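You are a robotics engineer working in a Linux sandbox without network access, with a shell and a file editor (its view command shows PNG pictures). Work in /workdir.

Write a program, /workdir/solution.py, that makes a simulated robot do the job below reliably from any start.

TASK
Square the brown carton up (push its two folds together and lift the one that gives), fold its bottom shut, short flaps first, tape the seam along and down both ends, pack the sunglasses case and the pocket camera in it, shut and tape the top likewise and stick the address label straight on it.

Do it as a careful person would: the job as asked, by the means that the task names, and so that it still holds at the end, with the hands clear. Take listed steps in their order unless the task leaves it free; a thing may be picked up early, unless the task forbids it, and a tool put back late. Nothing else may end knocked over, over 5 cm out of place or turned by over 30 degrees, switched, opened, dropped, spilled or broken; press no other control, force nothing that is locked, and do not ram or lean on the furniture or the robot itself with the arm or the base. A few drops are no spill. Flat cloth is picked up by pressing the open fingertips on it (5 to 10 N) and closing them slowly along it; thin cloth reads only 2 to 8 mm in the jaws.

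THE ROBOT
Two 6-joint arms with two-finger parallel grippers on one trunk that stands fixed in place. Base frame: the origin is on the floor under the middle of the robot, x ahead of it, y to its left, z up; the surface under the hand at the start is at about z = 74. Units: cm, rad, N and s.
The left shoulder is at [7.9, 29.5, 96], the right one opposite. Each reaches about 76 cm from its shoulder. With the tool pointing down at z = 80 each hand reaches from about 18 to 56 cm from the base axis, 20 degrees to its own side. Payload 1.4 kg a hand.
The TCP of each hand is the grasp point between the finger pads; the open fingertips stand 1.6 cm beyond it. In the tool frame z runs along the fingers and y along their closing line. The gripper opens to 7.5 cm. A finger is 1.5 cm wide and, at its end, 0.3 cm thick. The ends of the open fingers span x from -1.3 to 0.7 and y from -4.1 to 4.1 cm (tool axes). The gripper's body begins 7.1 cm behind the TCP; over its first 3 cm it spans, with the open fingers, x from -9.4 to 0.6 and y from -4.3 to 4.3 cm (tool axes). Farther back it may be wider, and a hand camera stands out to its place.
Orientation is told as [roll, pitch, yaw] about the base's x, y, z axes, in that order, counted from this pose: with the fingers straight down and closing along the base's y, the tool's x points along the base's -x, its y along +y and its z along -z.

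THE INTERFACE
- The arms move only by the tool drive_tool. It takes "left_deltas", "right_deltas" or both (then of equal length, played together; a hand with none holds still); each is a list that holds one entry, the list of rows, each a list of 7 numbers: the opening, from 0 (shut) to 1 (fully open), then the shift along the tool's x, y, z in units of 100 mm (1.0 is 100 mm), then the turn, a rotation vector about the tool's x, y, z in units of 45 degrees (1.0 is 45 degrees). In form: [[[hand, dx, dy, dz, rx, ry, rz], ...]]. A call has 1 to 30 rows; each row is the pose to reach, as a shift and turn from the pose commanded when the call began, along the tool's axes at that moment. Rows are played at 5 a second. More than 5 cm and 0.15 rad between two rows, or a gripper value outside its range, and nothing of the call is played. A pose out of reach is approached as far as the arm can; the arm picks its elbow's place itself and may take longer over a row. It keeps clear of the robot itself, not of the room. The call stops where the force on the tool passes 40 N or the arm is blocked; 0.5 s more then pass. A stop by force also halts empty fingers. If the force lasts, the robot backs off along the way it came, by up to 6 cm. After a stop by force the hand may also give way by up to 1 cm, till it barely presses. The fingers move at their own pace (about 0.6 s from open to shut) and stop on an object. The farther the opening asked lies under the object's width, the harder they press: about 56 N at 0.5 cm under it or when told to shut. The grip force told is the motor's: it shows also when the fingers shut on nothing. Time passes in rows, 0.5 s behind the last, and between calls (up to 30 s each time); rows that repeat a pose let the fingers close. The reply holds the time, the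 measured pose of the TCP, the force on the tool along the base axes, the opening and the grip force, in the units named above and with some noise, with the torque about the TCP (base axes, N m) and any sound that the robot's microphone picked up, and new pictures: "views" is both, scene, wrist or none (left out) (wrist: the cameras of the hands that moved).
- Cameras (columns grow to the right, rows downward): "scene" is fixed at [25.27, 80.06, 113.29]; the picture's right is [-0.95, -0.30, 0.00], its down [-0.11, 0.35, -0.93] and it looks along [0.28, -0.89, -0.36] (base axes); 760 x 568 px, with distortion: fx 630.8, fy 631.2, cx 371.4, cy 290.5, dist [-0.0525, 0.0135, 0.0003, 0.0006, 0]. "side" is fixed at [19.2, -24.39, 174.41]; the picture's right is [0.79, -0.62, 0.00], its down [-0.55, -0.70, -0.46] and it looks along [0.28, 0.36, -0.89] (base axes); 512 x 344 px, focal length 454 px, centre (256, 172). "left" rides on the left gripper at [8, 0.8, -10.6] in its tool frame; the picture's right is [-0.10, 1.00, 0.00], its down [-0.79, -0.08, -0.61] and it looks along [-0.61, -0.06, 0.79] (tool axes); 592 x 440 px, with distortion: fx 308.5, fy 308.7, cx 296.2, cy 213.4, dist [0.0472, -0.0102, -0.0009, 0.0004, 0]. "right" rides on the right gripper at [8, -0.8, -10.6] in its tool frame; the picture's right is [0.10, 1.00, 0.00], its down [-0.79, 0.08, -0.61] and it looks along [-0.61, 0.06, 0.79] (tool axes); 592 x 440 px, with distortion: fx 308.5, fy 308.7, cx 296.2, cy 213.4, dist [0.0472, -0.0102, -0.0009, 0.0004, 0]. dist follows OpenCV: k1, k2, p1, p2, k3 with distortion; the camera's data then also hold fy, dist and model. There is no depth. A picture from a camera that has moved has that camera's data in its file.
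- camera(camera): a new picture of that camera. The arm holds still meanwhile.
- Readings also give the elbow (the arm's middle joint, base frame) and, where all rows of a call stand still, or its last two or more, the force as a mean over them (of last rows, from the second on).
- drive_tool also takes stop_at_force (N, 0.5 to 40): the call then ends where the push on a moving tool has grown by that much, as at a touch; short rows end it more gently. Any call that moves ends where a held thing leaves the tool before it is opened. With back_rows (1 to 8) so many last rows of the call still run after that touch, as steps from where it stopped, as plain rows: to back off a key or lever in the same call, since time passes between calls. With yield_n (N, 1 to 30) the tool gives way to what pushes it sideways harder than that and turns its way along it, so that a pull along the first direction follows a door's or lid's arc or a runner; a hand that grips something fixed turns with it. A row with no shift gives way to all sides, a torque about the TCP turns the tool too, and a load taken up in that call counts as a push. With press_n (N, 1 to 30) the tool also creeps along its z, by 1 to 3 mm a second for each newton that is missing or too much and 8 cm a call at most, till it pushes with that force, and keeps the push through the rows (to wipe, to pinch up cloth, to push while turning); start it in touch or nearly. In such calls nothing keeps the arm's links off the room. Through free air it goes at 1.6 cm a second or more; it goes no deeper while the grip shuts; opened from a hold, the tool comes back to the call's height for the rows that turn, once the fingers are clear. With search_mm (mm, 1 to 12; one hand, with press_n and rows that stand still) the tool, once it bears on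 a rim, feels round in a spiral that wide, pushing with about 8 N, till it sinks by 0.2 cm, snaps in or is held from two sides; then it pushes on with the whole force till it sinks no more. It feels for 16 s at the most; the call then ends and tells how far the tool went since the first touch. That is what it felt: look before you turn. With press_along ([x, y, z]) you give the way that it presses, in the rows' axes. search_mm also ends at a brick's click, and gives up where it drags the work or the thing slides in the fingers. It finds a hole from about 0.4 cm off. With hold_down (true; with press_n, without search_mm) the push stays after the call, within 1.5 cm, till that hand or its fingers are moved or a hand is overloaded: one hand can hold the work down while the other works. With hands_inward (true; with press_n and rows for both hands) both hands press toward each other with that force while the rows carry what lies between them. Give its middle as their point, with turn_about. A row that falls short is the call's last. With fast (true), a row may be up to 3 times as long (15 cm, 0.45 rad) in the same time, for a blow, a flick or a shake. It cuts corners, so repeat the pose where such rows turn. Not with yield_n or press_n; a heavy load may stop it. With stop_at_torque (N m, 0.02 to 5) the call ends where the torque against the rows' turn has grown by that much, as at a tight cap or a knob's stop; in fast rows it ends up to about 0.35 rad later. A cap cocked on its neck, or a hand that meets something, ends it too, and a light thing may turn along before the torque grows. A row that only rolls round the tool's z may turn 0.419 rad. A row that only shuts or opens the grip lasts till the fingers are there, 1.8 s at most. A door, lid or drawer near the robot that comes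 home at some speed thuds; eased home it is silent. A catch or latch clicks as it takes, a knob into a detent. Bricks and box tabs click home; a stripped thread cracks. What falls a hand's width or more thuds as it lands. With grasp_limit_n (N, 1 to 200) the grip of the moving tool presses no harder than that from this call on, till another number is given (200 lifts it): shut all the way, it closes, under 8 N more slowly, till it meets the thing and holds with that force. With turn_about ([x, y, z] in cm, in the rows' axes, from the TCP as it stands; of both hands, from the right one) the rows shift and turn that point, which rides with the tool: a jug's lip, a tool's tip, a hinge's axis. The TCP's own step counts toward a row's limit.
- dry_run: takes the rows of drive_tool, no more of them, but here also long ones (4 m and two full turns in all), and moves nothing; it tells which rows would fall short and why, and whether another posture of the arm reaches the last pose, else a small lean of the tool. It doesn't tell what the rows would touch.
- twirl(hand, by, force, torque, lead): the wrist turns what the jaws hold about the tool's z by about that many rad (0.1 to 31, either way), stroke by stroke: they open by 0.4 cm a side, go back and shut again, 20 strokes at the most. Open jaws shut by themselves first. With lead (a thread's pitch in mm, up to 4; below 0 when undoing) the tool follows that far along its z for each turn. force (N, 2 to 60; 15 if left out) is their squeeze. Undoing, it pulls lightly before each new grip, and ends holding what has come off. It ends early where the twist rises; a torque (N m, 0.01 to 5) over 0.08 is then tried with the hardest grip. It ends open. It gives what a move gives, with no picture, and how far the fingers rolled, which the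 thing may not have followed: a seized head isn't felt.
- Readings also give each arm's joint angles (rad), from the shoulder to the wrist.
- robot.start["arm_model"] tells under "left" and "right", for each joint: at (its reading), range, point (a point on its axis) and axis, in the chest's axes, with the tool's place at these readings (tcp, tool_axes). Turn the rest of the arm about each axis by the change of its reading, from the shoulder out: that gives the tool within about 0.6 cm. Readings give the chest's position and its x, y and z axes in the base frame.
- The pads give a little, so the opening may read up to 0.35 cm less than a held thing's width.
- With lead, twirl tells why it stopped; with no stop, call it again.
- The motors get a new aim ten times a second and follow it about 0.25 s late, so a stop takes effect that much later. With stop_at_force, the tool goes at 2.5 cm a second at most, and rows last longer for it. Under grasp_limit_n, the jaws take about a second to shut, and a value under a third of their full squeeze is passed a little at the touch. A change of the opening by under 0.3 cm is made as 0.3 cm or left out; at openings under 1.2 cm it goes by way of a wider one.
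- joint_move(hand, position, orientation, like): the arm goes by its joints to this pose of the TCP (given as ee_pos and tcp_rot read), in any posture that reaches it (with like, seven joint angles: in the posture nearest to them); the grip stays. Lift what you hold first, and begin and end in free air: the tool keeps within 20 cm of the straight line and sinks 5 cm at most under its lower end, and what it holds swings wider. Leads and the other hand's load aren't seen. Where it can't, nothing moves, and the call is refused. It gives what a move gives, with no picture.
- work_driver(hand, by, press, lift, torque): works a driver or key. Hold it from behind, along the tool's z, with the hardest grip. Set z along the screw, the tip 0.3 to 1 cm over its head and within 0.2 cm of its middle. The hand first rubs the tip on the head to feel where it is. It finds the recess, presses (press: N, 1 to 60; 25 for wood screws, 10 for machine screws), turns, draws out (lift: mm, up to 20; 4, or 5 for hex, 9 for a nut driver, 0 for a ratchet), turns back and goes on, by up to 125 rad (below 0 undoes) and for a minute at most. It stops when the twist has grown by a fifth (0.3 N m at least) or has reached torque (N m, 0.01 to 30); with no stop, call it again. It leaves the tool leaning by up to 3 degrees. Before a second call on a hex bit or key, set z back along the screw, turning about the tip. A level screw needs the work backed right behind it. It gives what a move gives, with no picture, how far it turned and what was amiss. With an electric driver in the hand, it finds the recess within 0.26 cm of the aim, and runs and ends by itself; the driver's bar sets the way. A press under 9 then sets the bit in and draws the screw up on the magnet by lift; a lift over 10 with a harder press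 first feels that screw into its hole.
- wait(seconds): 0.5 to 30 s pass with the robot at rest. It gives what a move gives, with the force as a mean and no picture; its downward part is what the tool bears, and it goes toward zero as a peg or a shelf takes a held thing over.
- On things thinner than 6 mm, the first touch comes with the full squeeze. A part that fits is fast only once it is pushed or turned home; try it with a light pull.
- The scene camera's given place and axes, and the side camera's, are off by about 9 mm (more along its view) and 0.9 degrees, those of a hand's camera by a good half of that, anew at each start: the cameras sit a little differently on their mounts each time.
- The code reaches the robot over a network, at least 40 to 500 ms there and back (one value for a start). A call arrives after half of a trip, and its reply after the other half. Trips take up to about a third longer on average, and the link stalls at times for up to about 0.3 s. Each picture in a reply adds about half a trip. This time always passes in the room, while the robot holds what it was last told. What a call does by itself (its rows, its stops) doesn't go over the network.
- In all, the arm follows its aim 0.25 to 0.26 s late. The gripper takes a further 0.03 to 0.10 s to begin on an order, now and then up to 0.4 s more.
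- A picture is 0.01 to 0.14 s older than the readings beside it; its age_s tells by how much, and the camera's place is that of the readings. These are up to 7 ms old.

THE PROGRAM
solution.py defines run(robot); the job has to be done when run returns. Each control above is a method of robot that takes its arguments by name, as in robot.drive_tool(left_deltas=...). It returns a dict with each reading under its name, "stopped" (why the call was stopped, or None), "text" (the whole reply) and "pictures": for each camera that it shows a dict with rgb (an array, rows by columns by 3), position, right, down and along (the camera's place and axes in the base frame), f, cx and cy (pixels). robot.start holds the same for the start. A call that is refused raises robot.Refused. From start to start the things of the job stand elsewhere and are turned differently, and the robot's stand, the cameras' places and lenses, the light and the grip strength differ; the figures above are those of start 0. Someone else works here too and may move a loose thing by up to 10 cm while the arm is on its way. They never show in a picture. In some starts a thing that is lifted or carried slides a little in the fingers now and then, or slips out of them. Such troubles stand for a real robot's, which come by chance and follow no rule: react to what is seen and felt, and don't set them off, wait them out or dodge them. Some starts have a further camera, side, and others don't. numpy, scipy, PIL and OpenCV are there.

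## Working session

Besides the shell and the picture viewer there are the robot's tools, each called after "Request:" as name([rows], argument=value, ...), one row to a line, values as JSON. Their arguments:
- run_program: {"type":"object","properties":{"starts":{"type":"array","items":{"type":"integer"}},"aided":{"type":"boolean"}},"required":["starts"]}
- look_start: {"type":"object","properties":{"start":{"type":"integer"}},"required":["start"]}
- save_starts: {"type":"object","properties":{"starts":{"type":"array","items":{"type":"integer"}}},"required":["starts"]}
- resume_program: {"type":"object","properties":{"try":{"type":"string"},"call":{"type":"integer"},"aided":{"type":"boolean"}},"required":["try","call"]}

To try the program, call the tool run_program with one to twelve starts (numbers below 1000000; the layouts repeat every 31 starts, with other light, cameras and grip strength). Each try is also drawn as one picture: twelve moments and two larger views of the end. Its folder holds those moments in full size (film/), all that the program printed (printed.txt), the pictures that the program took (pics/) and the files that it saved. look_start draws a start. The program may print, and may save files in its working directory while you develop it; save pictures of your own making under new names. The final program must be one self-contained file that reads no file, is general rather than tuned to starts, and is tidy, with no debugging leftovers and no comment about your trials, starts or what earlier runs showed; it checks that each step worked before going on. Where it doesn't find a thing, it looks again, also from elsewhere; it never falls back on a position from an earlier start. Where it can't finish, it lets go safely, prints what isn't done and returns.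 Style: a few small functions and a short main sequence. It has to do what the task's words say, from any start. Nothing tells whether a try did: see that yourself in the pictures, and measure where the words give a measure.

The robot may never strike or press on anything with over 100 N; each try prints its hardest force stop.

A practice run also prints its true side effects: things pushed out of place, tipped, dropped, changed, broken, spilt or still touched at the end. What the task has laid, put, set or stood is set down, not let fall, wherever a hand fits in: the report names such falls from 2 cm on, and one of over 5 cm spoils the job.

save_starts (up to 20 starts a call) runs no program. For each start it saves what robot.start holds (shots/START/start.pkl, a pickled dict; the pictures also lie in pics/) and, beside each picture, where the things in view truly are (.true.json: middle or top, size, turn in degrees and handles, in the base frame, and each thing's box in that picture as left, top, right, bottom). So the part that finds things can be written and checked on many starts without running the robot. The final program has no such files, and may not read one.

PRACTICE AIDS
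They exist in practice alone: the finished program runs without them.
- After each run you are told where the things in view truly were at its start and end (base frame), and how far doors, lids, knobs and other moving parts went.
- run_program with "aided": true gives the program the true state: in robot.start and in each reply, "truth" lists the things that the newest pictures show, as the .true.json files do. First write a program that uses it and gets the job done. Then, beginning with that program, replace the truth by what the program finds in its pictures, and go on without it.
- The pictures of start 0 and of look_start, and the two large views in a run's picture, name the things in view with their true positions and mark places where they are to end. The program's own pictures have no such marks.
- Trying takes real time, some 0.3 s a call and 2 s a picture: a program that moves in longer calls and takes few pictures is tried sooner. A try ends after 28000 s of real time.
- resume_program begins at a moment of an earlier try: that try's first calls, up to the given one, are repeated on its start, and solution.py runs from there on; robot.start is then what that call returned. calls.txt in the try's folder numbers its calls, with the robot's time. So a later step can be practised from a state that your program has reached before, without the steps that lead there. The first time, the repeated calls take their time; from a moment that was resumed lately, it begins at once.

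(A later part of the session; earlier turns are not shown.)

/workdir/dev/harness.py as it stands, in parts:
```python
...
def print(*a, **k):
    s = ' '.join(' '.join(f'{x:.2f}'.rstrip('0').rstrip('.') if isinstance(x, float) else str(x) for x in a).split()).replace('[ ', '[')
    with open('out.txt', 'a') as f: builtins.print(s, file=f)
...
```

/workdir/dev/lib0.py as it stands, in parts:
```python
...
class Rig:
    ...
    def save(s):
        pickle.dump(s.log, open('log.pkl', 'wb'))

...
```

```bash
cd /workdir && sed -n 1,400p solution.py
```

```text
"""Make up the brown carton, pack it, tape it shut and label it.

Units are cm, degrees and N, in the robot's base frame.
"""
import contextlib
import functools
import itertools
import re
from typing import NamedTuple

import cv2
import numpy as np
from scipy.ndimage import map_coordinates
from scipy.spatial.transform import Rotation

X, Y, Z = np.eye(3)
ZERO = np.zeros(3)
TABLE = 74.0


class Trouble(Exception):
    """A step did not work."""


def expect(condition, complaint):
    if not condition:
        raise Trouble(complaint)


# ---------------------------------------------------------------- geometry

def vec(*parts):
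    return np.array(parts, float)


def norm(v):
    return float(np.linalg.norm(v))


def unit(v):
    return np.asarray(v, float) / norm(v)


def cosd(angle):
    return np.cos(np.radians(angle))


def sind(angle):
    return np.sin(np.radians(angle))


def wrap(angle, period=360):
    return (angle + period / 2) % period - period / 2


def heading(v):
    return float(np.degrees(np.arctan2(v[1], v[0])))


def turn(axis, angle):
    x, y, z = axis
    K = np.array([[0, -z, y], [z, 0, -x], [-y, x, 0]])
    return np.eye(3) + sind(angle) * K + (1 - cosd(angle)) * K @ K


def rotvec(R):
    return Rotation.from_matrix(R).as_rotvec()


def matrix(rotation_vector):
    return Rotation.from_rotvec(rotation_vector).as_matrix()


class Frame(NamedTuple):
    """Where a thing is: a point of it and its axes."""
    p: np.ndarray
    R: np.ndarray

    def at(self, x=0.0, y=0.0, z=0.0):
        return self.p + self.R @ vec(x, y, z)

    def local(self, points):
        return (points - self.p) @ self.R

    def moved(self, x=0.0, y=0.0, z=0.0):
        return Frame(self.at(x, y, z), self.R)

    def turned(self, angle):
        return Frame(self.p, turn(Z, angle) @ self.R)

    def child(self, inner):
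        """A frame that is given in this one's axes."""
        return Frame(self.at(*inner.p), self.R @ inner.R)

    def inverse(self):
        return Frame(-self.p @ self.R, self.R.T)

    def near(self, other, distance, angle):
        return norm((self.p - other.p)[:2]) < distance and abs(wrap(self.yaw - other.yaw)) < angle

    @property
    def yaw(self):
        return heading(self.R[:, 0])


def level(x, y, z, yaw):
    return Frame(vec(x, y, z), turn(Z, yaw))


def nudge(numbers):
    """A frame from a shift and a rotation vector."""
    return Frame(numbers[:3], matrix(np.radians(numbers[3:])))


def camera_frame(picture):
    return Frame(vec(*picture["position"]), matrix(rotvec(np.column_stack([picture[axis] for axis in ("right", "down", "along")]))))


# ---------------------------------------------------------------- the arms

DOWN = np.diag([-1.0, 1.0, -1.0])
FINGERTIP, WRIST = vec(0, 0, 1.6), vec(-4.4, 0, -16.6)
UPPER_ARM, FOREARM, WRIST_LINK = 26.4, 25.23, 7.4
JOINT_LOW, JOINT_HIGH = vec(-140, -88, -20, -74.2, -88, -118), vec(140, 118, 161, 101.8, 88, 118)
JOINT_STIFFNESS = vec(140, 140, 140, 17.5, 17.5, 17.5)    # N cm per degree
ERROR_SPREAD = vec(0.6, 0.4, 0.5, 2, 1.2, 3, *[0.6] * 3, *[0.35] * 6)    # joint offsets, the arm's shift, the camera's shift and turn
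WIDE, FULL_GRIP = 7.5, 200
DECK = (level(0, 0, 77, 0), vec(16.5, 60, 10))    # what the arms stand on
TABLE_TOP = (level(60, 0, TABLE - 5, 0), vec(45, 80, 5))
SHOULDERS = [(level(6, y, 100, 0), vec(6, 6, 14)) for y in (-30, 30)]


class Way(NamedTuple):
    """A pose for a hand's working point, with the jaws' opening and the force to push with."""
    p: np.ndarray
    R: np.ndarray
    grip: float = None
    push: np.ndarray = ZERO

    def shifted(self, by):
        return self._replace(p=self.p + by)

    def jaws(self, grip):
        return self._replace(grip=grip)

    def pushing(self, push):
        return self._replace(push=push)


def tool(azimuth, lean, roll=0.0):
    """Tool axes with the fingers leaning from straight down to point toward an azimuth."""
    return turn(Z, azimuth) @ turn(Y, -lean) @ turn(Z, roll) @ DOWN


def shoulder(side):
    return vec(6, 30 * side, 96)


def arm_joints(side, tcp, R):
    """Joint angles for a pose, and by about how many degrees it lies within the arm's range."""
    wrist = tcp + R @ WRIST - shoulder(side)
    swing = heading(wrist)
    M = turn(Z, -swing) @ R @ DOWN
    pitch, roll = heading((M[2, 2], M[0, 2])), heading((M[1, 1], M[1, 0]))
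    lean = -np.degrees(np.arcsin(np.clip(M[1, 2], -1, 1)))
    out, up = norm(wrist[:2]) - 2 + WRIST_LINK * sind(pitch), wrist[2] + WRIST_LINK * cosd(pitch)
    span = np.hypot(out, up)
    elbow = np.degrees(np.arccos(np.clip((span ** 2 - UPPER_ARM ** 2 - FOREARM ** 2) / (2 * UPPER_ARM * FOREARM), -1, 1)))
    lift = heading((up, out)) - heading((UPPER_ARM + FOREARM * cosd(elbow), FOREARM * sind(elbow)))
    q = vec(swing, lift, elbow, pitch + 180 - lift - elbow, lean, roll)
    return q, min((q - JOINT_LOW).min(), (JOINT_HIGH - q).min(), 4 * (UPPER_ARM + FOREARM - span))


def arm_chain(side, q):
    """The pose for joint angles, with a point on each joint's axis and the axes."""
    A = turn(Z, q[0])
    points = [shoulder(side), shoulder(side) + 2 * A[:, 0]]
    for length, slope in zip((UPPER_ARM, FOREARM, WRIST_LINK), np.cumsum(q[1:4])):
        points.append(points[-1] + length * A @ turn(Y, slope)[:, 2])
    B = A @ turn(Y, q[1:4].sum() - 180)
    C = B @ turn(X, q[4])
    R = C @ turn(Z, q[5]) @ DOWN
    axes = [Z, A[:, 1], A[:, 1], A[:, 1], B[:, 0], C[:, 2]]
    return points[-1] - R @ WRIST, R, np.array(points + points[-1:]), np.array(axes)


def beads(start, end, radius, count):
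    return np.column_stack([np.linspace(start, end, count), np.full(count, radius)])


def hand_beads(side, opening):
    """Balls (x, y, z, radius in tool axes) that fill the gripper, its camera and the wrist."""
    parts = [beads((-4.4, 0, -10), (-4.4, 0, -19), 3.0, 4), beads((1, 0, -10), (8, 0, -11), 1.0, 4),
             [(8.4, 0.8 * side, -11.2, 1.8)], beads((-8, 0, -7.2), (-0.8, 0, -7.2), 1.4, 4)]
    for s in (-1, 1):
        plate, finger = s * max(3.1, opening / 2 + 1.3), s * (opening / 2 + 0.2)
        parts += [beads((-8, plate, -7.2), (-0.8, plate, -7.2), 1.4, 4),
                  beads((-0.3, finger, 0), (-0.5, finger + 0.5 * s, -5), 0.6, 4), [(0, finger, 1.3, 0.2)],
                  beads((-1.9, finger, 0), (-8.4, finger + 0.5 * s, -5.5), 0.6, 6)]
    return np.vstack(parts)


def clearance(balls, blocks):
    """The least distance from balls to blocks, each a frame and its half sizes."""
    least = np.inf
    for frame, half in blocks:
        d = np.abs(frame.local(balls[:, :3])) - half
        least = min(least, (np.linalg.norm(d.clip(0), axis=1) + d.max(1).clip(None, 0) - balls[:, 3]).min())
    return least


def gap_between(balls, others):
    return (np.linalg.norm(balls[:, None, :3] - others[:, :3], axis=2) - balls[:, 3:] - others[:, 3]).min()


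class Hand:
    """One arm: what it reads, what it was last told, and the point of it that does the work."""

    def __init__(self, rig, name, side):
        self.rig, self.name, self.side = rig, name, side
        self.point, self.load, self.load_at = FINGERTIP, 0.0, ZERO
        self.way, self.aside = Way(ZERO, DOWN, WIDE), False
        self.errors = np.zeros(len(ERROR_SPREAD))
        self.grey = None    # the table as the hand's camera shows it
        self.read(rig.robot.start)
        self.mount = self.reading.inverse().child(camera_frame(rig.robot.start["pictures"][name]))
        self.resync()

    @property
    def other(self):
        return self.rig.hands[self.side > 0]

    def read(self, reply):
        self.reading = Frame(vec(*reply[self.name + "_ee_pos"]), Rotation.from_euler("xyz", reply[self.name + "_tcp_rot"]).as_matrix() @ DOWN)
        self.tcp, self.R = self.bent(self.reading, self.errors[:6], self.errors[6:9])
        self.opening = reply[self.name + "_gripper_width"]

    def bent(self, pose, angles, shift):
        """A pose of the tool after each joint has turned a little and the whole arm has shifted."""
        q = arm_joints(self.side, *pose)[0]
        (p0, R0), (p1, R1) = arm_chain(self.side, q)[:2], arm_chain(self.side, q + angles)[:2]
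        return Frame(pose.p + p1 - p0 + shift, R1 @ R0.T @ pose.R)

    def camera(self, reading, errors):
        """Where the hand's camera truly is at a reading of the tool."""
        return self.bent(reading, errors[:6], errors[6:9]).child(self.mount).child(nudge(errors[9:]))

    def look(self):
        return View(self, self.rig.call("camera", camera=self.name)["pictures"][self.name])

    @property
    def p(self):
        return self.tcp + self.R @ self.point

    def resync(self):
        """After a stop the robot counts from where the hand is."""
        self.sent, self.bias = self.reading, ZERO
        self.way = Way(self.p, self.R, self.way.grip)

    def work_with(self, point=FINGERTIP, load=0.0, load_at=ZERO):
        """From now on ways are for this point (tool axes), and the arm bears this load."""
        self.way = self.way.shifted(self.way.R @ (point - self.point))
        self.point, self.load, self.load_at = point, load, load_at

    def joints(self, way):
        return arm_joints(self.side, way.p - way.R @ self.point, way.R)

    def balls(self, way):
        """Balls that fill the hand at a way, and the wrist's motor that stands out behind it."""
        balls = hand_beads(self.side, way.grip or 0.0)
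        _, _, points, axes = arm_chain(self.side, self.joints(way)[0])
        return np.vstack([np.column_stack([(balls[:, :3] - self.point) @ way.R.T + way.p, balls[:, 3]]),
                          beads(points[4] + 3 * axes[4], points[4] + 7.6 * axes[4], 2.9, 3)])

    def forearm(self, way):
        points = arm_chain(self.side, self.joints(way)[0])[2]
        return np.vstack([beads(points[2], points[3], 3.5, 8), beads(points[3], points[4], 3.5, 3)])

    def ease(self, ways, blocks=()):
        """1 if the ways are well in reach and clear of the blocks, under 0 if they are not at all."""
        return min(1.0, *(min(self.joints(w)[1] / 10, clearance(self.balls(w), [DECK, *blocks])) for w in ways))

    def command(self, way):
        """The pose to ask for, so that the soft joints come to rest at the way and push as it says."""
        tcp, R, points, axes = arm_chain(self.side, self.joints(way)[0])
        torque = np.cross(axes, tcp + R @ self.point - points) @ way.push
        torque += np.cross(axes, tcp + R @ self.load_at - points) @ Z * self.load
        return self.bent(Frame(way.p - way.R @ self.point, way.R), torque / JOINT_STIFFNESS - self.errors[:6], self.bias - self.errors[6:9])

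    def between(self, a, b, share, by_joints):
        if by_joints:
            tcp, R = arm_chain(self.side, (1 - share) * self.joints(a)[0] + share * self.joints(b)[0])[:2]
            return Way(tcp + R @ self.point, R, b.grip)
        R = a.R @ matrix(share * rotvec(a.R.T @ b.R))
        return Way(a.p + share * (b.p - a.p), R, b.grip, a.push + share * (b.push - a.push))

    def rows_needed(self, a, b, step, by_joints):
        poses = [self.command(self.between(a, b, share, by_joints)) for share in np.linspace(0, 1, 5)]
        rates = [max(norm(p - p0) / step, norm(rotvec(R0.T @ R)) / 0.13) for (p0, R0), (p, R) in zip(poses, poses[1:])]
        return max(1, int(np.ceil(4 * max(rates))))

    def send(self, poses):
        """The poses as rows, which count from the pose that was sent last."""
        (p0, R0), self.sent = self.sent, poses[-1][:2]
        return [[[float(grip / WIDE), *(R0.T @ (p - p0) / 10).tolist(), *(rotvec(R0.T @ R) * 4 / np.pi).tolist()] for p, R, grip in poses]]

    def miss(self, firmly=False):
        """By how much the hand is off its way. Unless firmly, the direction it pushes in is left out."""
        miss = self.way.p - self.p
        return miss if firmly or not self.way.push.any() else miss - miss @ unit(self.way.push) * unit(self.way.push)

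    def move(self, *ways, **options):
        return self.rig.move({self: list(ways)}, **options)

    def settle(self, way, **options):
        return self.rig.settle({self: way}, **options)

    def set_jaws(self, grip, **options):
        return self.move(self.way.jaws(grip), hold=2, **options)

    def holds(self, width, within):
        """Whether the jaws come to rest on something of this width."""
        before = np.inf
        while self.opening < before - 0.05:
            before = self.opening
            self.rig.call("wait", seconds=0.5)
        return abs(self.opening - width) < within

    def back_off(self, by):
        """Stop pushing, without dragging along what the hand touches, and move away."""
        self.bias, here = ZERO, Way(self.p, self.way.R)
        self.move(here, here, here.shifted(by), step=2)


class Rig:
    """Both arms, moved along ways."""

    def __init__(self, robot):
        self.robot, self.heard, self.moves = robot, "", 0
        self.left, self.right = self.hands = Hand(self, "left", 1), Hand(self, "right", -1)

    def call(self, name, **arguments):
        try:
            reply = getattr(self.robot, name)(**arguments)
        except self.robot.Refused as refusal:
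            raise Trouble(str(refusal)) from refusal
        self.heard += f" {reply.get('heard') or ''}"
        if "left_ee_pos" in reply:
            for hand in self.hands:
                hand.read(reply)
        return reply

    def has_heard(self, sound):
        """Whether there was such a sound since this was last asked."""
        heard, self.heard = self.heard, ""
        return sound in heard

    def move(self, plans, step=3.5, hold=0, steer=0.0, firmly=False, by_joints=False, **options):
        """Play each hand's ways together. With steer, that share of the miss is made up for from then on."""
        plans = {hand: [ways] if isinstance(ways, Way) else ways for hand, ways in plans.items()}
        rows = {hand: [] for hand in plans}
        for k in range(max(map(len, plans.values()))):
            goals = {hand: ways[min(k, len(ways) - 1)] for hand, ways in plans.items()}
            goals = {hand: way.jaws(hand.way.grip) if way.grip is None else way for hand, way in goals.items()}
            count = max(hand.rows_needed(hand.way, goal, step, by_joints) for hand, goal in goals.items())
            for hand, goal in goals.items():
                rows[hand] += [hand.between(hand.way, goal, (i + 1) / count, by_joints) for i in range(count)]
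                hand.way = goal
        went = self.play({hand: ways + ways[-1:] * hold for hand, ways in rows.items()}, options)
        for hand in plans:
            hand.bias = np.clip(hand.bias + steer * hand.miss(firmly), -3, 3)
        return went

    def play(self, rows, options):
        """Tells whether all rows were in reach."""
        rows = {hand: self.within_limits(hand, ways) for hand, ways in rows.items()}
        length, self.moves = max(map(len, rows.values())), self.moves + 1
        for first in range(0, length, 30):
            parts = {hand: (poses + poses[-1:] * length)[first:min(first + 30, length)] for hand, poses in rows.items()}
            reply = self.call("drive_tool", **{hand.name + "_deltas": hand.send(part) for hand, part in parts.items()}, **options)
            fell_short = re.search(r"out of reach.*?row (\d+)", reply["text"])
            for hand, part in parts.items():
                if reply["stopped"] or fell_short:
                    hand.resync()
                if fell_short and not reply["stopped"]:
                    hand.sent = part[int(fell_short[1]) - 1][:2]
            expect(not reply["stopped"], reply["stopped"])
            if fell_short:
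                return False
        return True

    @staticmethod
    def within_limits(hand, ways):
        """The poses to send for these ways, with more put in where a step would be too long."""
        poses, (p0, R0) = [], hand.sent
        for way in ways:
            p, R = hand.command(way)
            swing = rotvec(R0.T @ R)
            count = int(max(norm(p - p0) / 4.8, norm(swing) / 0.145)) + 1
            poses += [(p0 + (p - p0) * i / count, R0 @ matrix(swing * i / count), way.grip) for i in range(1, count + 1)]
```

```bash
cd /workdir && cat > dev/ends.py <<'E'
import sys,glob,os
from PIL import Image, ImageDraw
import numpy as np
run=sys.argv[1]
ds=sorted(glob.glob(f'runs/{run}_start*'))
W,H=426,300
M=Image.new('RGB',(W*3,H*((len(ds)+2)//3)))
for i,d in enumerate(ds):
    f=sorted(glob.glob(d+'/film/11_*.png'))[0]
    im=Image.open(f).convert('RGB')
    print(d,f,im.size)
    im=im.resize((W,int(W*400/640)),Image.LANCZOS)
    ImageDraw.Draw(im).text((4,4),d[-8:],fill=(255,255,0))
    M.paste(im,(W*(i%3),H*(i//3)))
M.save(f'tmp/ends_{run}.png')
E
python3 dev/ends.py 083 | head -3
```

```text
runs/083_start107 runs/083_start107/film/11_1415s.png (640, 400)
runs/083_start108 runs/083_start108/film/11_1542s.png (640, 400)
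runs/083_start110 runs/083_start110/film/11_1417s.png (640, 400)
```

View /workdir/tmp/ends_083.png

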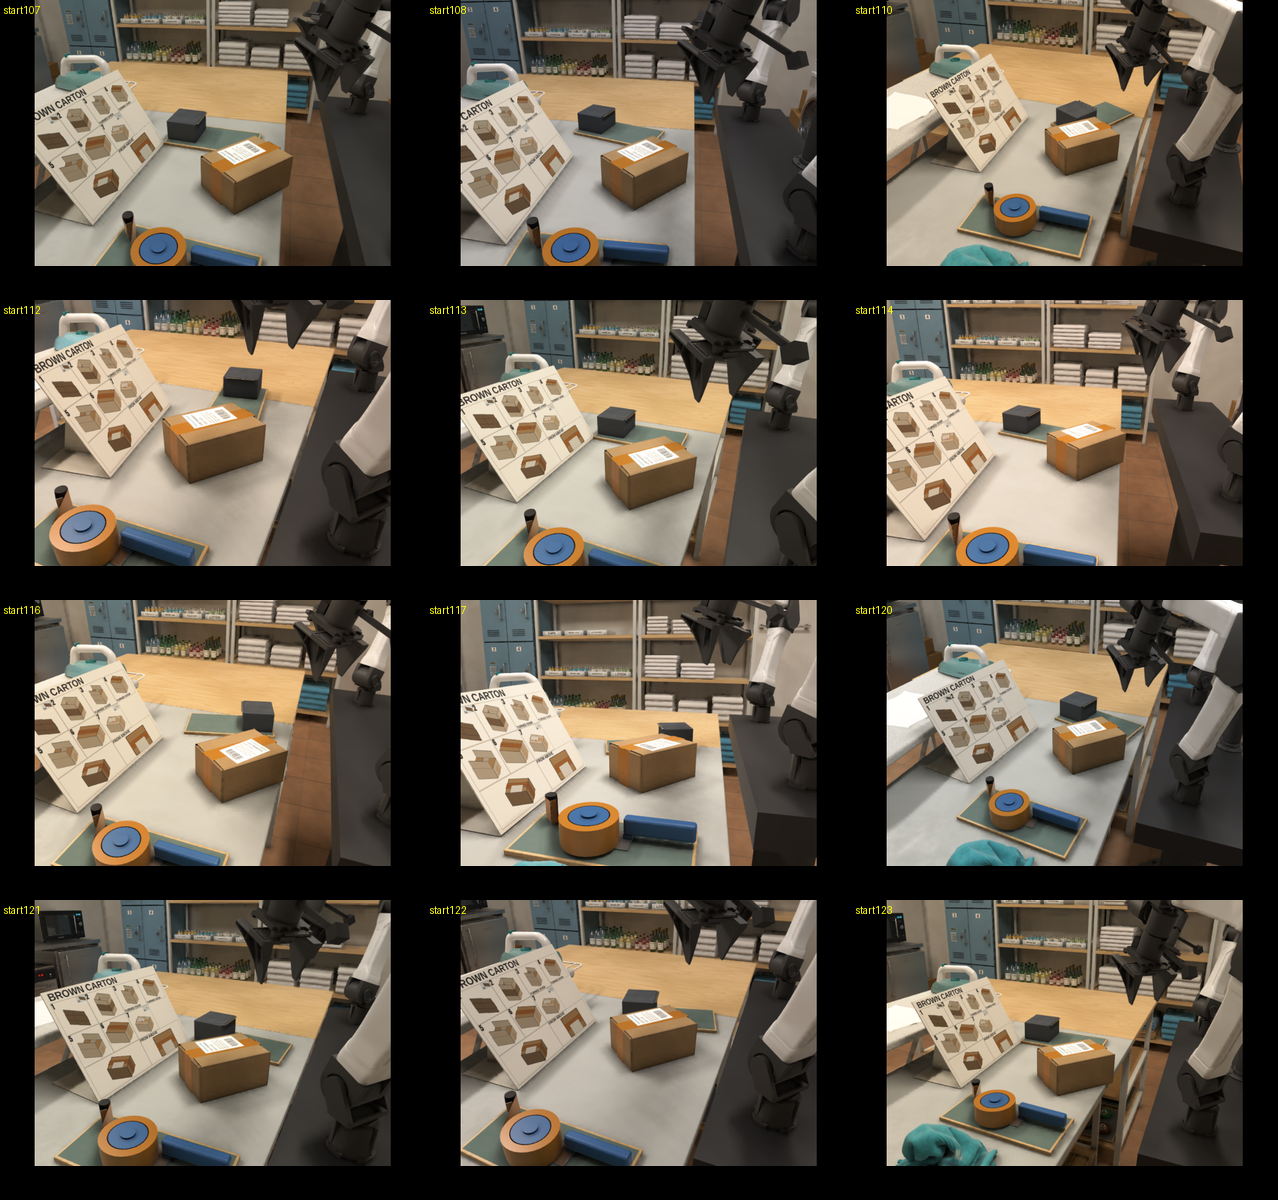

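```bash
cd /workdir && sed -n 400,900p solution.py
```

```text
            poses += [(p0 + (p - p0) * i / count, R0 @ matrix(swing * i / count), way.grip) for i in range(1, count + 1)]
            p0, R0 = p, R
        return poses

    def settle(self, goals, within=0.2, tries=3, firmly=False, **options):
        """Go to the ways and correct until the readings agree with them."""
        for _ in range(tries):
            if not self.move(goals, hold=1, steer=0.8, firmly=firmly, **options):
                return False
            if all(norm(hand.miss(firmly)) < within for hand in goals):
                break
        return True

    def travel(self, plans, must_arrive=True):
        """A long way through free air."""
        if all(norm(way.p - hand.way.p) + norm(way.R - hand.way.R) < 0.01 and way.grip == hand.way.grip for hand, way in plans.items()):
            return
        for hand in plans:
            hand.bias = ZERO
        expect(self.move(plans, by_joints=True) or not must_arrive, "an arm fell short of its way")
        for hand in plans:
            if not hand.load and (norm(hand.miss()) > 1 or norm(rotvec(hand.R.T @ hand.way.R)) > 0.05):
                self.call("wait", seconds=1)
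                hand.resync()


def easiest(options, ease):
    """The first of the options that is easy enough, or else the easiest."""
    best, best_ease = None, -np.inf
    for option in options:
        value = ease(*option)
        if value > best_ease:
            best, best_ease = option, value
        if value >= 1:
            break
    return best


# ---------------------------------------------------------------- the things

LONG, SHORT, HIGH, FLAP, BOARD = 20.0, 14.0, 10.1, 7.0, 0.35    # the carton
CARTON = vec(SHORT / 2 + BOARD, LONG / 2 + BOARD, HIGH / 2 + BOARD)
CARTON_SLACK = (4, 6, 6, 6, 6)    # degrees that its walls and flaps may stand otherwise than expected
TRAY_TOP, TRAY, GUN_BOARD = TABLE + 1.2, vec(16.5, 8.5, 0.6), vec(16.5, 7.5, 0.6)
LABEL_LENGTH, LABEL_WIDTH = 11.4, 7.6
BENDS_AT, SAG = -1.9, 14    # where along it a held label bends, and by how many degrees
SIZES = {"case": vec(5.2, 14, 3.8), "camera": vec(5.6, 9.6, 3.4), "label": vec(LABEL_LENGTH, LABEL_WIDTH, 0.2)}
ROLL, ROLLER, HANDLE = vec(4.1, 1.0, 0), vec(14.2, -5.1, 0), vec(-6, -1.7, -0.8)    # on the tape gun
ROLLER_RADIUS, GUN_HEIGHT, GUN_WEIGHT = 1.15, TRAY_TOP + 2.9, 4.9
TAPING_YAW = -42.0


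# ---------------------------------------------------------------- seeing

# Each colour is a line between two shades (log red/green, log blue/green), a width, and a range of log brightness against the table's.
COLOURS = {"card": ((0.20, -0.42), (0.38, -0.80), 0.19, -1.7, 1), "tape": ((0.38, -0.74), (0.72, -1.60), 0.22, -2.2, 1),
           "red": ((0.60, 0.10), (1.30, 0.25), 0.35, -2.6, 1), "blue": ((-0.35, 0.36), (-0.65, 0.60), 0.27, -2.0, 1),
           "green": ((-0.18, -0.03), (-0.36, -0.10), 0.13, -1.7, 1), "white": ((-0.03, 0.06), (0.06, -0.12), 0.16, -0.25, 1),
           "dark": ((0.0, 0.06), (0.05, -0.08), 0.10, -5, -0.35)}
FINGERS = np.array([(0, 440), (0, 320), (185, 155), (235, 155), (235, 325), (345, 325), (345, 150), (400, 150), (592, 320), (592, 440)])


def soft(value):
    """A smooth step from 0 to 1 where the value turns positive."""
    return 0.5 + 0.5 * np.tanh(value)


def sample(image, pixels):
    """The values of an image at pixels (column, row), and 0 outside it."""
    return map_coordinates(image, (pixels[..., 1], pixels[..., 0]), order=1)


class Part(NamedTuple):
    """A convex piece of a thing."""
    colour: str
    corners: np.ndarray


def corners_of(parts):
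    return np.vstack([part.corners for part in parts])


class Edges(NamedTuple):
    """Points on an outline, as mixes of the parts' corners, and where a picture shows them."""
    mix: np.ndarray
    normal: np.ndarray
    pixel: np.ndarray
    weight: np.ndarray
    in_sight: np.ndarray

    def misses(self, view, corners):
        return ((view.project(self.mix @ corners) - self.pixel) * self.normal).sum(1) * self.weight

    def agreeing(self, view, corners):
        """Which share of the outline lies on the edges, if enough of it is in sight."""
        hits = (self.weight > 0) & (abs(self.misses(view, corners)) < 1.6)
        return hits @ self.in_sight / max(self.in_sight.sum(), 0.6 * len(hits), 1)


class View:
    """A picture from a hand's camera, free of distortion and of colour cast, with the place it was taken from."""

    def __init__(self, hand, picture):
        self.hand, self.reading = hand, camera_frame(picture).child(hand.mount.inverse())
        self.camera, self.maps = hand.camera(self.reading, hand.errors), {}
        self.focal, self.centre = vec(picture["f"], picture.get("fy", picture["f"])), vec(picture["cx"], picture["cy"])
        lens = np.column_stack([np.diag(self.focal), self.centre]).tolist() + [[0, 0, 1]]
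        self.rgb = cv2.undistort(np.asarray(picture["rgb"], np.uint8), np.array(lens), vec(*picture.get("dist", [0] * 5)))
        levels = np.log(cv2.GaussianBlur(self.rgb.astype(np.float32), (0, 0), 0.7) + 3)
        shade, light = levels[..., ::2] - levels[..., 1:2], levels[..., 1]
        if hand.grey is None:
            pale = (light > np.percentile(light, 60)) & (np.abs(shade).max(2) < 0.25)
            hand.grey = np.median(shade[pale], 0), np.median(light[pale])
        self.shade, self.light = shade - hand.grey[0], light - hand.grey[1]
        fingers = cv2.fillPoly(np.zeros(light.shape, np.uint8), [FINGERS], 1) & (self.light < -0.6)
        self.clear = cv2.erode(np.float32(self.rgb.any(2) & ~fingers.astype(bool)), np.ones((5, 5)))

    def likeness(self, colour):
        if colour not in self.maps:
            a, b, width, darkest, lightest = map(np.float32, COLOURS[colour])
            share = ((self.shade - a) @ (b - a) / ((b - a) @ (b - a))).clip(0, 1)
            off = np.linalg.norm(self.shade - a - share[..., None] * (b - a), axis=2)
            likeness = soft(3 - 3 * off / width) * soft(6 * (self.light - darkest)) * soft(6 * (lightest - self.light))
            printed = colour == "white"
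            self.maps[colour] = cv2.morphologyEx(likeness, cv2.MORPH_CLOSE, np.ones((7, 7))) if printed else likeness
        return self.maps[colour]

    def project(self, points):
        local = self.camera.local(points)
        return self.centre + self.focal * local[..., :2] / local[..., 2:].clip(1.5)

    def share(self, colour, points):
        """How many of the points show a colour, and how many are in sight."""
        pixels = self.project(points)
        in_sight = sample(self.clear, pixels)
        return vec((sample(self.likeness(colour), pixels) * in_sight).sum(), in_sight.sum())

    def outline(self, parts, colour, spacing):
        """Points along the outline of the parts of a colour, as mixes of corners, and their outward normals."""
        corners, mixes, normals, first = corners_of(parts), [], [], 0
        pixels, single, covered = self.project(corners), np.eye(len(corners)), np.zeros(self.light.shape, np.uint8)
        for part in parts:
            if part.colour == colour:
                ring = first + cv2.convexHull(np.float32(pixels[first:first + len(part.corners)]), returnPoints=False)[:, 0]
                cv2.fillConvexPoly(covered, np.int32(16 * pixels[ring]), 1, shift=4)
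                for a, b in zip(ring, np.roll(ring, -1)):
                    count = int(norm(corners[b] - corners[a]) / spacing + 0.7)
                    shares = (np.arange(count)[:, None] + 0.5) / max(count, 1)
                    mixes.append((1 - shares) * single[a] + shares * single[b])
                    normals += [unit((pixels[b] - pixels[a])[::-1] * (1, -1))] * count
            first += len(part.corners)
        mix, normal = np.vstack(mixes), np.reshape(normals, (-1, 2))
        outer = sample(np.float32(covered), self.project(mix @ corners) + 2.5 * normal) < 0.3
        return mix[outer], normal[outer]

    def agreement(self, parts, shifts):
        """For each shift of the parts, how much of their outline has their colour inside it and not outside."""
        total = 0
        for colour in {part.colour for part in parts}:
            mix, normal = self.outline(parts, colour, 1.6)
            pixels, likeness = self.project(mix @ corners_of(parts) + shifts[:, None]), cv2.blur(self.likeness(colour), (5, 5))
            inside, outside = sample(likeness, pixels - 6 * normal), sample(likeness, pixels + 6 * normal)
            total = total + ((inside * (1.3 - outside) - 0.3) * sample(self.clear, pixels + 6 * normal)).sum(1)
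        return total

    def edges(self, parts, reach):
        """Where, within some pixels of the parts' outline, their colour ends."""
        found, steps = [], np.arange(-reach - 2, reach + 2.1, 0.5)
        for colour in {part.colour for part in parts}:
            mix, normal = self.outline(parts, colour, 0.7)
            pixel, offsets = self.project(mix @ corners_of(parts)), steps[4:-4]
            inside, clear = (sample(image, pixel[:, None] + steps[:, None] * normal[:, None]) for image in (self.likeness(colour), self.clear))
            fall = (inside[:, :-8] - inside[:, 8:]).clip(0) * clear[:, 8:]
            best = (fall * np.exp(-0.5 * (offsets / reach) ** 2)).argmax(1)
            slope = (inside[:, 3:-5] - inside[:, 5:-3]).clip(0) * (abs(offsets - offsets[best, None]) <= 2) + 1e-9
            strength = fall[np.arange(len(best)), best]
            found.append((mix, normal, pixel + (slope @ offsets / slope.sum(1))[:, None] * normal, strength * (strength > 0.35), clear.min(1)))
        return Edges(*map(np.concatenate, zip(*found)))


def solve(misses, start, guess, spread, scale, rounds=2):
    """The numbers that make the misses least, keeping within about spread of the guess and making light of misses over scale."""
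    numbers, spread = np.array(start, float), np.array(spread, float)
    for _ in range(rounds):
        now, step = misses(numbers), np.zeros(len(numbers))
        slopes = np.column_stack([(misses(numbers + 1e-3 * change) - now) * 1e3 for change in np.diag(spread)])
        for _ in range(4):
            trust = slopes.T / (scale ** 2 + (now + slopes @ step) ** 2)
            step = -np.linalg.solve(trust @ slopes + np.eye(len(step)), trust @ now + (numbers - guess) / spread)
        numbers = numbers + step * spread
    return numbers


def fit(scene, guess, spread, views, reaches=(12, 8, 5, 3, 3)):
    """Change a scene's numbers until its outline lies on the edges in the views. Tells them, and which share of it does in each view."""
    numbers = guess
    for reach in reaches:
        edges = [view.edges(scene(numbers), reach) for view in views]

        def misses(trial):
            corners = corners_of(scene(trial))
            return np.concatenate([found.misses(view, corners) for found, view in zip(edges, views)])
        numbers = solve(misses, numbers, guess, spread, reach / 4)
    corners = corners_of(scene(numbers))
    return numbers, vec(*(found.agreeing(view, corners) for found, view in zip(edges, views)))


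def search(model, guess, views, span, turns, shapes=((),)):
    """The frame within a span of the guess, turned by one of the turns, and the shape with which a model agrees best with the views."""
    shifts = np.array(list(itertools.product(np.arange(-span, span + 0.1), np.arange(-span, span + 0.1), [0])))
    options = list(itertools.product(map(guess.turned, turns), shapes))
    scores = np.array([sum(view.agreement(model(frame, *shape), shifts) for view in views) for frame, shape in options])
    option, shift = np.unravel_index(scores.argmax(), scores.shape)
    frame, shape = options[option]
    return Frame(frame.p + shifts[shift], frame.R), shape


def locate(model, guess, views, span=11, turns=range(-30, 31, 6), shapes=((),), slack=()):
    """Where a thing stands level near a guess, its shape's numbers, and how much of its outline the best view shows there."""
    def place(numbers):
        return level(*numbers[:2], guess.p[2], numbers[2])
    rough, shape = search(model, guess, views, span, turns, shapes)
    numbers, shares = fit(lambda numbers: model(place(numbers), *numbers[3:]), np.r_[rough.p[:2], rough.yaw, shape], np.r_[1, 1, 3, slack], views)
    return place(numbers), numbers[3:], shares.max()


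# ---------------------------------------------------------------- what the things look like

def block(colour, frame, xs, ys, zs):
    return Part(colour, frame.p + np.array(list(itertools.product(xs, ys, zs))) @ frame.R.T)


def disc(colour, frame, radius, zs):
    return Part(colour, np.array([frame.at(radius * cosd(angle), radius * sind(angle), z) for angle in range(0, 360, 15) for z in zs]))


def rounded(colour, frame, size, bevel):
    corners = [block(colour, frame, *np.outer(size / 2 - bevel * (1 - axis), (-1, 1))).corners for axis in (X, Y, Z)]
    return Part(colour, np.vstack(corners))


def tube_parts(tube, angle=2, foot=FLAP):
    """The carton lying on its front wall, opened by an angle. Its frame is under that wall's middle; foot is its far end's length."""
    def panel(y, z, slope, width, half, layer):
        frame = Frame(tube.at(0, y, z), tube.R @ turn(X, -slope))
        return [block("card", frame, (-half, half), (-width, 0), layer),
                block("card", frame, (-half - FLAP, half + foot), (BOARD - width, -BOARD), layer)]
    under, over = (-BOARD, 0), (0, BOARD)
    bottom = [block("card", tube, (HIGH / 2,), (-LONG / 2, LONG / 2), (0, SHORT))] if foot < FLAP else []
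    return (panel(LONG / 2, BOARD, 0, LONG, HIGH / 2, under) + panel(-LONG / 2, BOARD, angle, SHORT, HIGH / 2 - BOARD, under)
            + panel(LONG / 2, BOARD, angle, SHORT, HIGH / 2 - BOARD, over)
            + panel(LONG / 2 - SHORT * cosd(angle), BOARD + SHORT * sind(angle), 0, LONG, HIGH / 2, over) + bottom)


def carton_parts(box, shear, *angles):
    """The upright carton. Its frame lies amid the upper hinges; the angles are its left, right, far and near flap's."""
    across = turn(Z, shear)
    slant = np.column_stack([across[:, 0], Y, Z])
    parts = [block("card", Frame(box.p, box.R @ slant), (-CARTON[0], CARTON[0]), (-CARTON[1], CARTON[1]), (max(TABLE - box.p[2], BOARD - HIGH - FLAP), -BOARD / 2))]
    sides = [(across @ turn(Z, 90 * end), end * LONG / 2 * Y - BOARD * Z, SHORT) for end in (1, -1)]
    sides += [(turn(Z, 90 - 90 * end), end * SHORT / 2 * across[:, 0], LONG) for end in (1, -1)]
    for (outward, hinge, width), angle in zip(sides, angles):
        flap = box.child(Frame(hinge, outward @ turn(Y, -angle)))
        parts.append(block("card", flap, (0, BOARD), (BOARD - width / 2, width / 2 - BOARD), (0, FLAP)))
    return parts


def gun_parts(gun):
    """The tape gun's handle and hub."""
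    return [rounded("blue", gun.moved(-8.32, -1.69), vec(13.15, 2.14, 3.34), 0.38), disc("blue", gun.moved(*ROLL), 3.56, (2.5,))]


def tape_parts(gun):
    """The tape on the gun, from its roll to the roller."""
    return [Part("tape", corners_of([disc("tape", gun.moved(*middle), radius, (-2.4, 2.4)) for middle, radius in ((ROLL, 5.4), (ROLLER, ROLLER_RADIUS))]))]


def case_parts(case):
    return [rounded("red", case, SIZES["case"], 0.6)]


def camera_parts(camera):
    """The pocket camera's body, lens ring and flash."""
    return [block("dark", camera, (-2.7, 2.7), (-4.7, 4.7), (-1.7, 0.7)), disc("white", camera.moved(0, -1.3), 2.0, (1.6,)),
            block("white", camera, (0.6, 1.6), (2.05, 3.75), (0.8,))]


def label_parts(label, start=-LABEL_LENGTH / 2):
    return [block("white", label, (start, LABEL_LENGTH / 2), (-LABEL_WIDTH / 2, LABEL_WIDTH / 2), (0,))]


def hanging_parts(label, sag):
    """A label whose free end hangs down from the end that is held."""
    held = Frame(label.at(BENDS_AT), label.R @ turn(Y, -sag))
    return label_parts(label, BENDS_AT) + [block("white", held, (-LABEL_LENGTH / 2 - BENDS_AT, 0), (-LABEL_WIDTH / 2, LABEL_WIDTH / 2), (0,))]


def feeder_parts(label):
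    return label_parts(label) + [block("dark", label, (-2.9, 8.4), (-5.9, 5.9), (-7.5, -0.2))]


MODELS = {"tape gun": gun_parts, "case": case_parts, "camera": camera_parts, "label": feeder_parts}


def on_tray(tray):
    """Where to begin looking for the case, the pocket camera and the label."""
    return {"case": tray.moved(-4.5, 0, 2.5), "camera": tray.moved(-12.8, 0, 2.3), "label": tray.moved(7.3, 0, 8.1)}


def tray_parts(tray):
    things = on_tray(tray)
    return [block("green", tray, (-15.8, 15.8), (-7.8, 7.8), (TRAY[2],))] + case_parts(things["case"]) + feeder_parts(things["label"])


# ---------------------------------------------------------------- finding the things

def viewing_way(point, azimuth, slant, distance, roll=0.0):
    """A pose that has a point in the free half of the hand's picture."""
    sight = tool(azimuth, slant, roll)
    R = sight @ turn(Y, 17)
    return Way(point - distance * sight[:, 2] + R @ vec(-8, 0, 12.2), R, WIDE)


def safe_to_look(job, hand, way):
    """Whether a hand can go to a way, well over the things on the table and away from the robot itself."""
    q, margin = hand.joints(way)
    if margin < 9 or q[2] > 116:
        return False
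    balls = hand.balls(way)
    return ((balls[:, 2] - balls[:, 3]).min() > 92 and balls[:, 0].max() < 56 and clearance(balls, SHOULDERS) > 2
            and clearance(balls, job.carton_space()) > 2 and gap_between(balls, hand.other.balls(rest_way(hand.other, 15))) > 6)


def varied_viewpoints(job, hand, point, count):
    """Poses to see a point from that differ as much as they can in every joint, in the order of the wrist's roll."""
    options = itertools.product(range(-180, 180, 20), (20, 35, 50, 62), (36, 46), (-90, -45, 0, 45, 90))
    ways = [way for way in (viewing_way(point, *option) for option in options) if safe_to_look(job, hand, way)]
    angles = np.array([hand.joints(way)[0] for way in ways])
    scaled, chosen = angles / angles.std(0), [0]
    while len(chosen) < count:
        chosen.append(np.linalg.norm(scaled[:, None] - scaled[chosen], axis=2).min(1).argmax())
    return [ways[k] for k in sorted(chosen, key=lambda k: angles[k, 5])]


def next_viewpoint(job, hands, point, views):
    """The handiest hand and pose to see a point from, well away from where the views were taken."""
    options = itertools.product(range(-120, 121, 15), (-4, 8, 20, 32, 44, 56), (30, 36, 44, 52), (0, -45, 45))
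    for (aside, *more), hand in itertools.product(sorted(options, key=lambda option: abs(option - vec(0, 30, 44, 0)) @ (1, 2, 2, 0.7)), hands):
        way = viewing_way(point, heading(point - shoulder(hand.side)) + aside, *more)
        if all(norm(way.p - view.reading.at(*FINGERTIP)) > 9 for view in views[-3:]) and safe_to_look(job, hand, way):
            return hand, way
    return hands[0], rest_way(hands[0], -10)


def view_from(job, hand, way):
    job.rig.travel({hand: way, hand.other: rest_way(hand.other, 15)}, must_arrive=False)
    return take_views(job.rig, [hand])


def take_views(rig, hands):
    rig.call("wait", seconds=0.6)
    return [hand.look() for hand in hands]


def calibrate(rig, views, flat):
    """Work out the arms' errors from views of the flat carton. Tells where it lies and how well each view agrees."""
    def sighting(view):
        """The carton's edges in one view, wherever the arm's errors have put them."""
        rough = search(tube_parts, flat, [view], 7, range(-12, 13, 3))[0]

        def scene(numbers):
            return tube_parts(rough.child(nudge(numbers)))
        return view.edges(scene(fit(scene, np.zeros(6), (2, 2, 1, 3, 3, 3), [view])[0]), 3)

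    def scene(numbers):
        for view in views:
            view.camera = view.hand.camera(view.reading, numbers[3:].reshape(2, -1)[int(view.hand.side < 0)])
        return corners_of(tube_parts(level(*numbers[:2], TABLE, numbers[2])))

    def misses(numbers):
        corners = scene(numbers)
        return np.concatenate([found.misses(view, corners) for found, view in zip(edges, views)])
    spread = np.r_[10, 10, 20, ERROR_SPREAD, ERROR_SPREAD] / 4    # edge points share their errors, so they count for less
    numbers = guess = np.r_[flat.p[:2], flat.yaw, np.zeros(len(spread) - 3)]
    edges = [sighting(view) for view in views]
    for scale in (20, 6, 2, 0.7, 0.7):
        numbers = solve(misses, numbers, guess, spread, scale, rounds=1)
        corners, flat = scene(numbers), level(*numbers[:2], TABLE, numbers[2])
        if scale <= 2:
            edges = [view.edges(tube_parts(flat), 3 + scale) for view in views]
    for hand, errors in zip(rig.hands, numbers[3:].reshape(2, -1)):
        hand.errors = errors
    return flat, vec(*(found.agreeing(view, corners) for found, view in zip(edges, views)))


def table_edge(views):
    """How far ahead of the robot the pale table begins."""
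    xs = np.arange(14, 42, 0.5)
    rows = [np.linspace((x, -15, TABLE), (x, 40, TABLE), 100) for x in xs]
    pale, in_sight = np.transpose([sum(view.share("white", row) for view in views) for row in rows])
    shares = pale / (in_sight + 20)
    return xs[(shares[3:] - shares[:-3]).argmax()] + 0.75


class Job:
    """The robot, and what it knows of the things on the table."""

    def __init__(self, robot):
        self.rig = Rig(robot)
        self.carton = self.gun = self.gun_home = self.gun_board = self.tray = self.feeder = self.leaflet = self.edge = self.spot = self.tape_spot = self.label = None
        self.loose = {}    # what still lies on the tray
        self.opened = 2.0    # the angle between the carton's walls
        self.flaps = np.zeros(4)    # how far the left, right, far and near flap are folded in
        self.carton_seen_at = None    # after how many moves

    def is_shut(self):
        return self.flaps[2:].min() > 80

    def carton_space(self):
        """A block that holds the carton and its flaps."""
        if self.carton is None:
            return []
        top = self.carton.p[2] + (FLAP * cosd(self.flaps.min()) if self.carton.p[2] > TABLE else SHORT * sind(self.opened) + 1)
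        return [(level(*self.carton.p[:2], TABLE, self.carton.yaw), vec(13, 13, top - TABLE))]

    def blocks(self, *but):
        """What the hands have to keep clear of."""
        blocks = [*self.boards(), (self.leaflet, vec(5, 26, 15)),
                  (self.feeder.moved(2.9, 0, -3.8), vec(5.4, 5.9, 3.75)), (self.feeder.moved(-2.85, 0, -0.15), vec(0.35, 4.8, 0.1))]
        blocks += [(frame, SIZES[name] / 2) for name, frame in self.loose.items() if name not in but]
        blocks += [(Frame(self.gun.at(*ROLL), turn(Z, angle)), vec(4.9, 2.7, 2.9)) for angle in (0, 60, 120)]
        return blocks + [(self.gun.moved(-9.3, -1.7), vec(6, 1.1, 1.7)), (self.gun.moved(11, -3.5), vec(4.3, 2.8, 2.9))]

    def boards(self):
        return [(self.tray, TRAY), (self.gun_board, GUN_BOARD)]

    def room_around(self, spot, half):
        """How far a rectangle on the table is from the tray and the tape gun's board."""
        grid = itertools.product(np.linspace(-half[0], half[0], 7), np.linspace(-half[1], half[1], 9), TRAY[2:])
        return clearance(np.pad(spot.p + np.array(list(grid)) @ spot.R.T, ((0, 0), (0, 1))), self.boards())

    def is_free(self, spot, from_edge, from_tray):
        """Whether the carton can stand on a spot."""
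        return spot.p[0] >= self.edge + from_edge and self.room_around(spot, CARTON) > from_tray

    def free_spot(self, x, yaw):
        """The place nearest to the robot's middle where the carton can stand."""
        return easiest([(level(x, y, TABLE, yaw),) for y in np.arange(0, 20, 0.5)], lambda spot: self.is_free(spot, 0, 2.5))[0]

    def find(self, what, model, guess, hands, enough=0.62, **options):
        """Look for a thing from one place after another, till it is plain or two looks agree. Two hands look first from where they rest."""
        views, aim = [], guess
        for _ in range(7):
            views += view_from(self, *next_viewpoint(self, hands, aim.p, views)) if views or len(hands) == 1 else take_views(self.rig, hands)
            frame, shape, share = locate(model, guess, views[-3:], **options)
            if share > enough or share > 0.45 and aim is not guess and frame.near(aim, 0.7, 4):
                self.rig.travel({hand: rest_way(hand) for hand in self.rig.hands})
                return frame, shape, views[-3:]
            aim = frame if share > 0.35 else guess
        raise Trouble(f"the {what} was not found")

    def find_lying(self, angles, foot=FLAP):
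        """Where the carton lies, and how far it is open: about one of the angles."""
        if self.carton_seen_at != self.rig.moves:
            self.carton, (self.opened,), _ = self.find("lying carton", functools.partial(tube_parts, foot=foot), level(*self.carton.p[:2], TABLE, self.carton.yaw),
                                                       self.rig.hands, shapes=[(angle,) for angle in angles], slack=(3,))
            self.carton_seen_at = self.rig.moves
        return self.carton

    def find_upright(self):
        """Where the carton stands. A flap that plainly stands otherwise than expected is noted."""
        if self.carton_seen_at != self.rig.moves:
            self.carton, shape, views = self.find("carton", carton_parts, self.carton, self.rig.hands, shapes=[(0, *self.flaps)], slack=CARTON_SLACK)
            self.carton_seen_at = self.rig.moves
            for k, others in enumerate([] if self.is_shut() else [(0, 28, 86)] * 2 + [(0, 52)] * 2):
                angles = (shape[k + 1], *others)
                scores = [sum(view.agreement(carton_parts(self.carton, *shape[:k + 1], angle, *shape[k + 2:]), ZERO[None])[0] for view in views) for angle in angles]
                if max(scores) > scores[0] + 7:
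                    self.flaps[k] = angles[np.argmax(scores)]
        return self.carton

    def find_gun(self):
        self.gun = self.find("tape gun", gun_parts, self.gun, [self.rig.left], 0.75)[0]
        return self.gun

    def find_loose(self, name):
        self.loose[name] = self.find(name, MODELS[name], self.loose[name], [self.rig.right], span=13, turns=range(-48, 49, 6))[0]
        return self.loose[name]

    def last_look(self, hand, what, frame):
        """Where the hand that is about to take a thing sees it, unless it has been moved."""
        views = [hand.look()]
        (near, _, share), (anywhere, _, best) = locate(MODELS[what], frame, views, 1, (0,)), locate(MODELS[what], frame, views)
        expect(best < max(0.5, share + 0.05) or anywhere.near(frame, 2, 10), f"the {what} has been moved")
        return near if share > 0.5 else frame

    def find_hanging_label(self, hand, guess):
        def label(numbers):
            return guess.moved(BENDS_AT).child(nudge(numbers[:6])).moved(-BENDS_AT)

        def scene(numbers):
```

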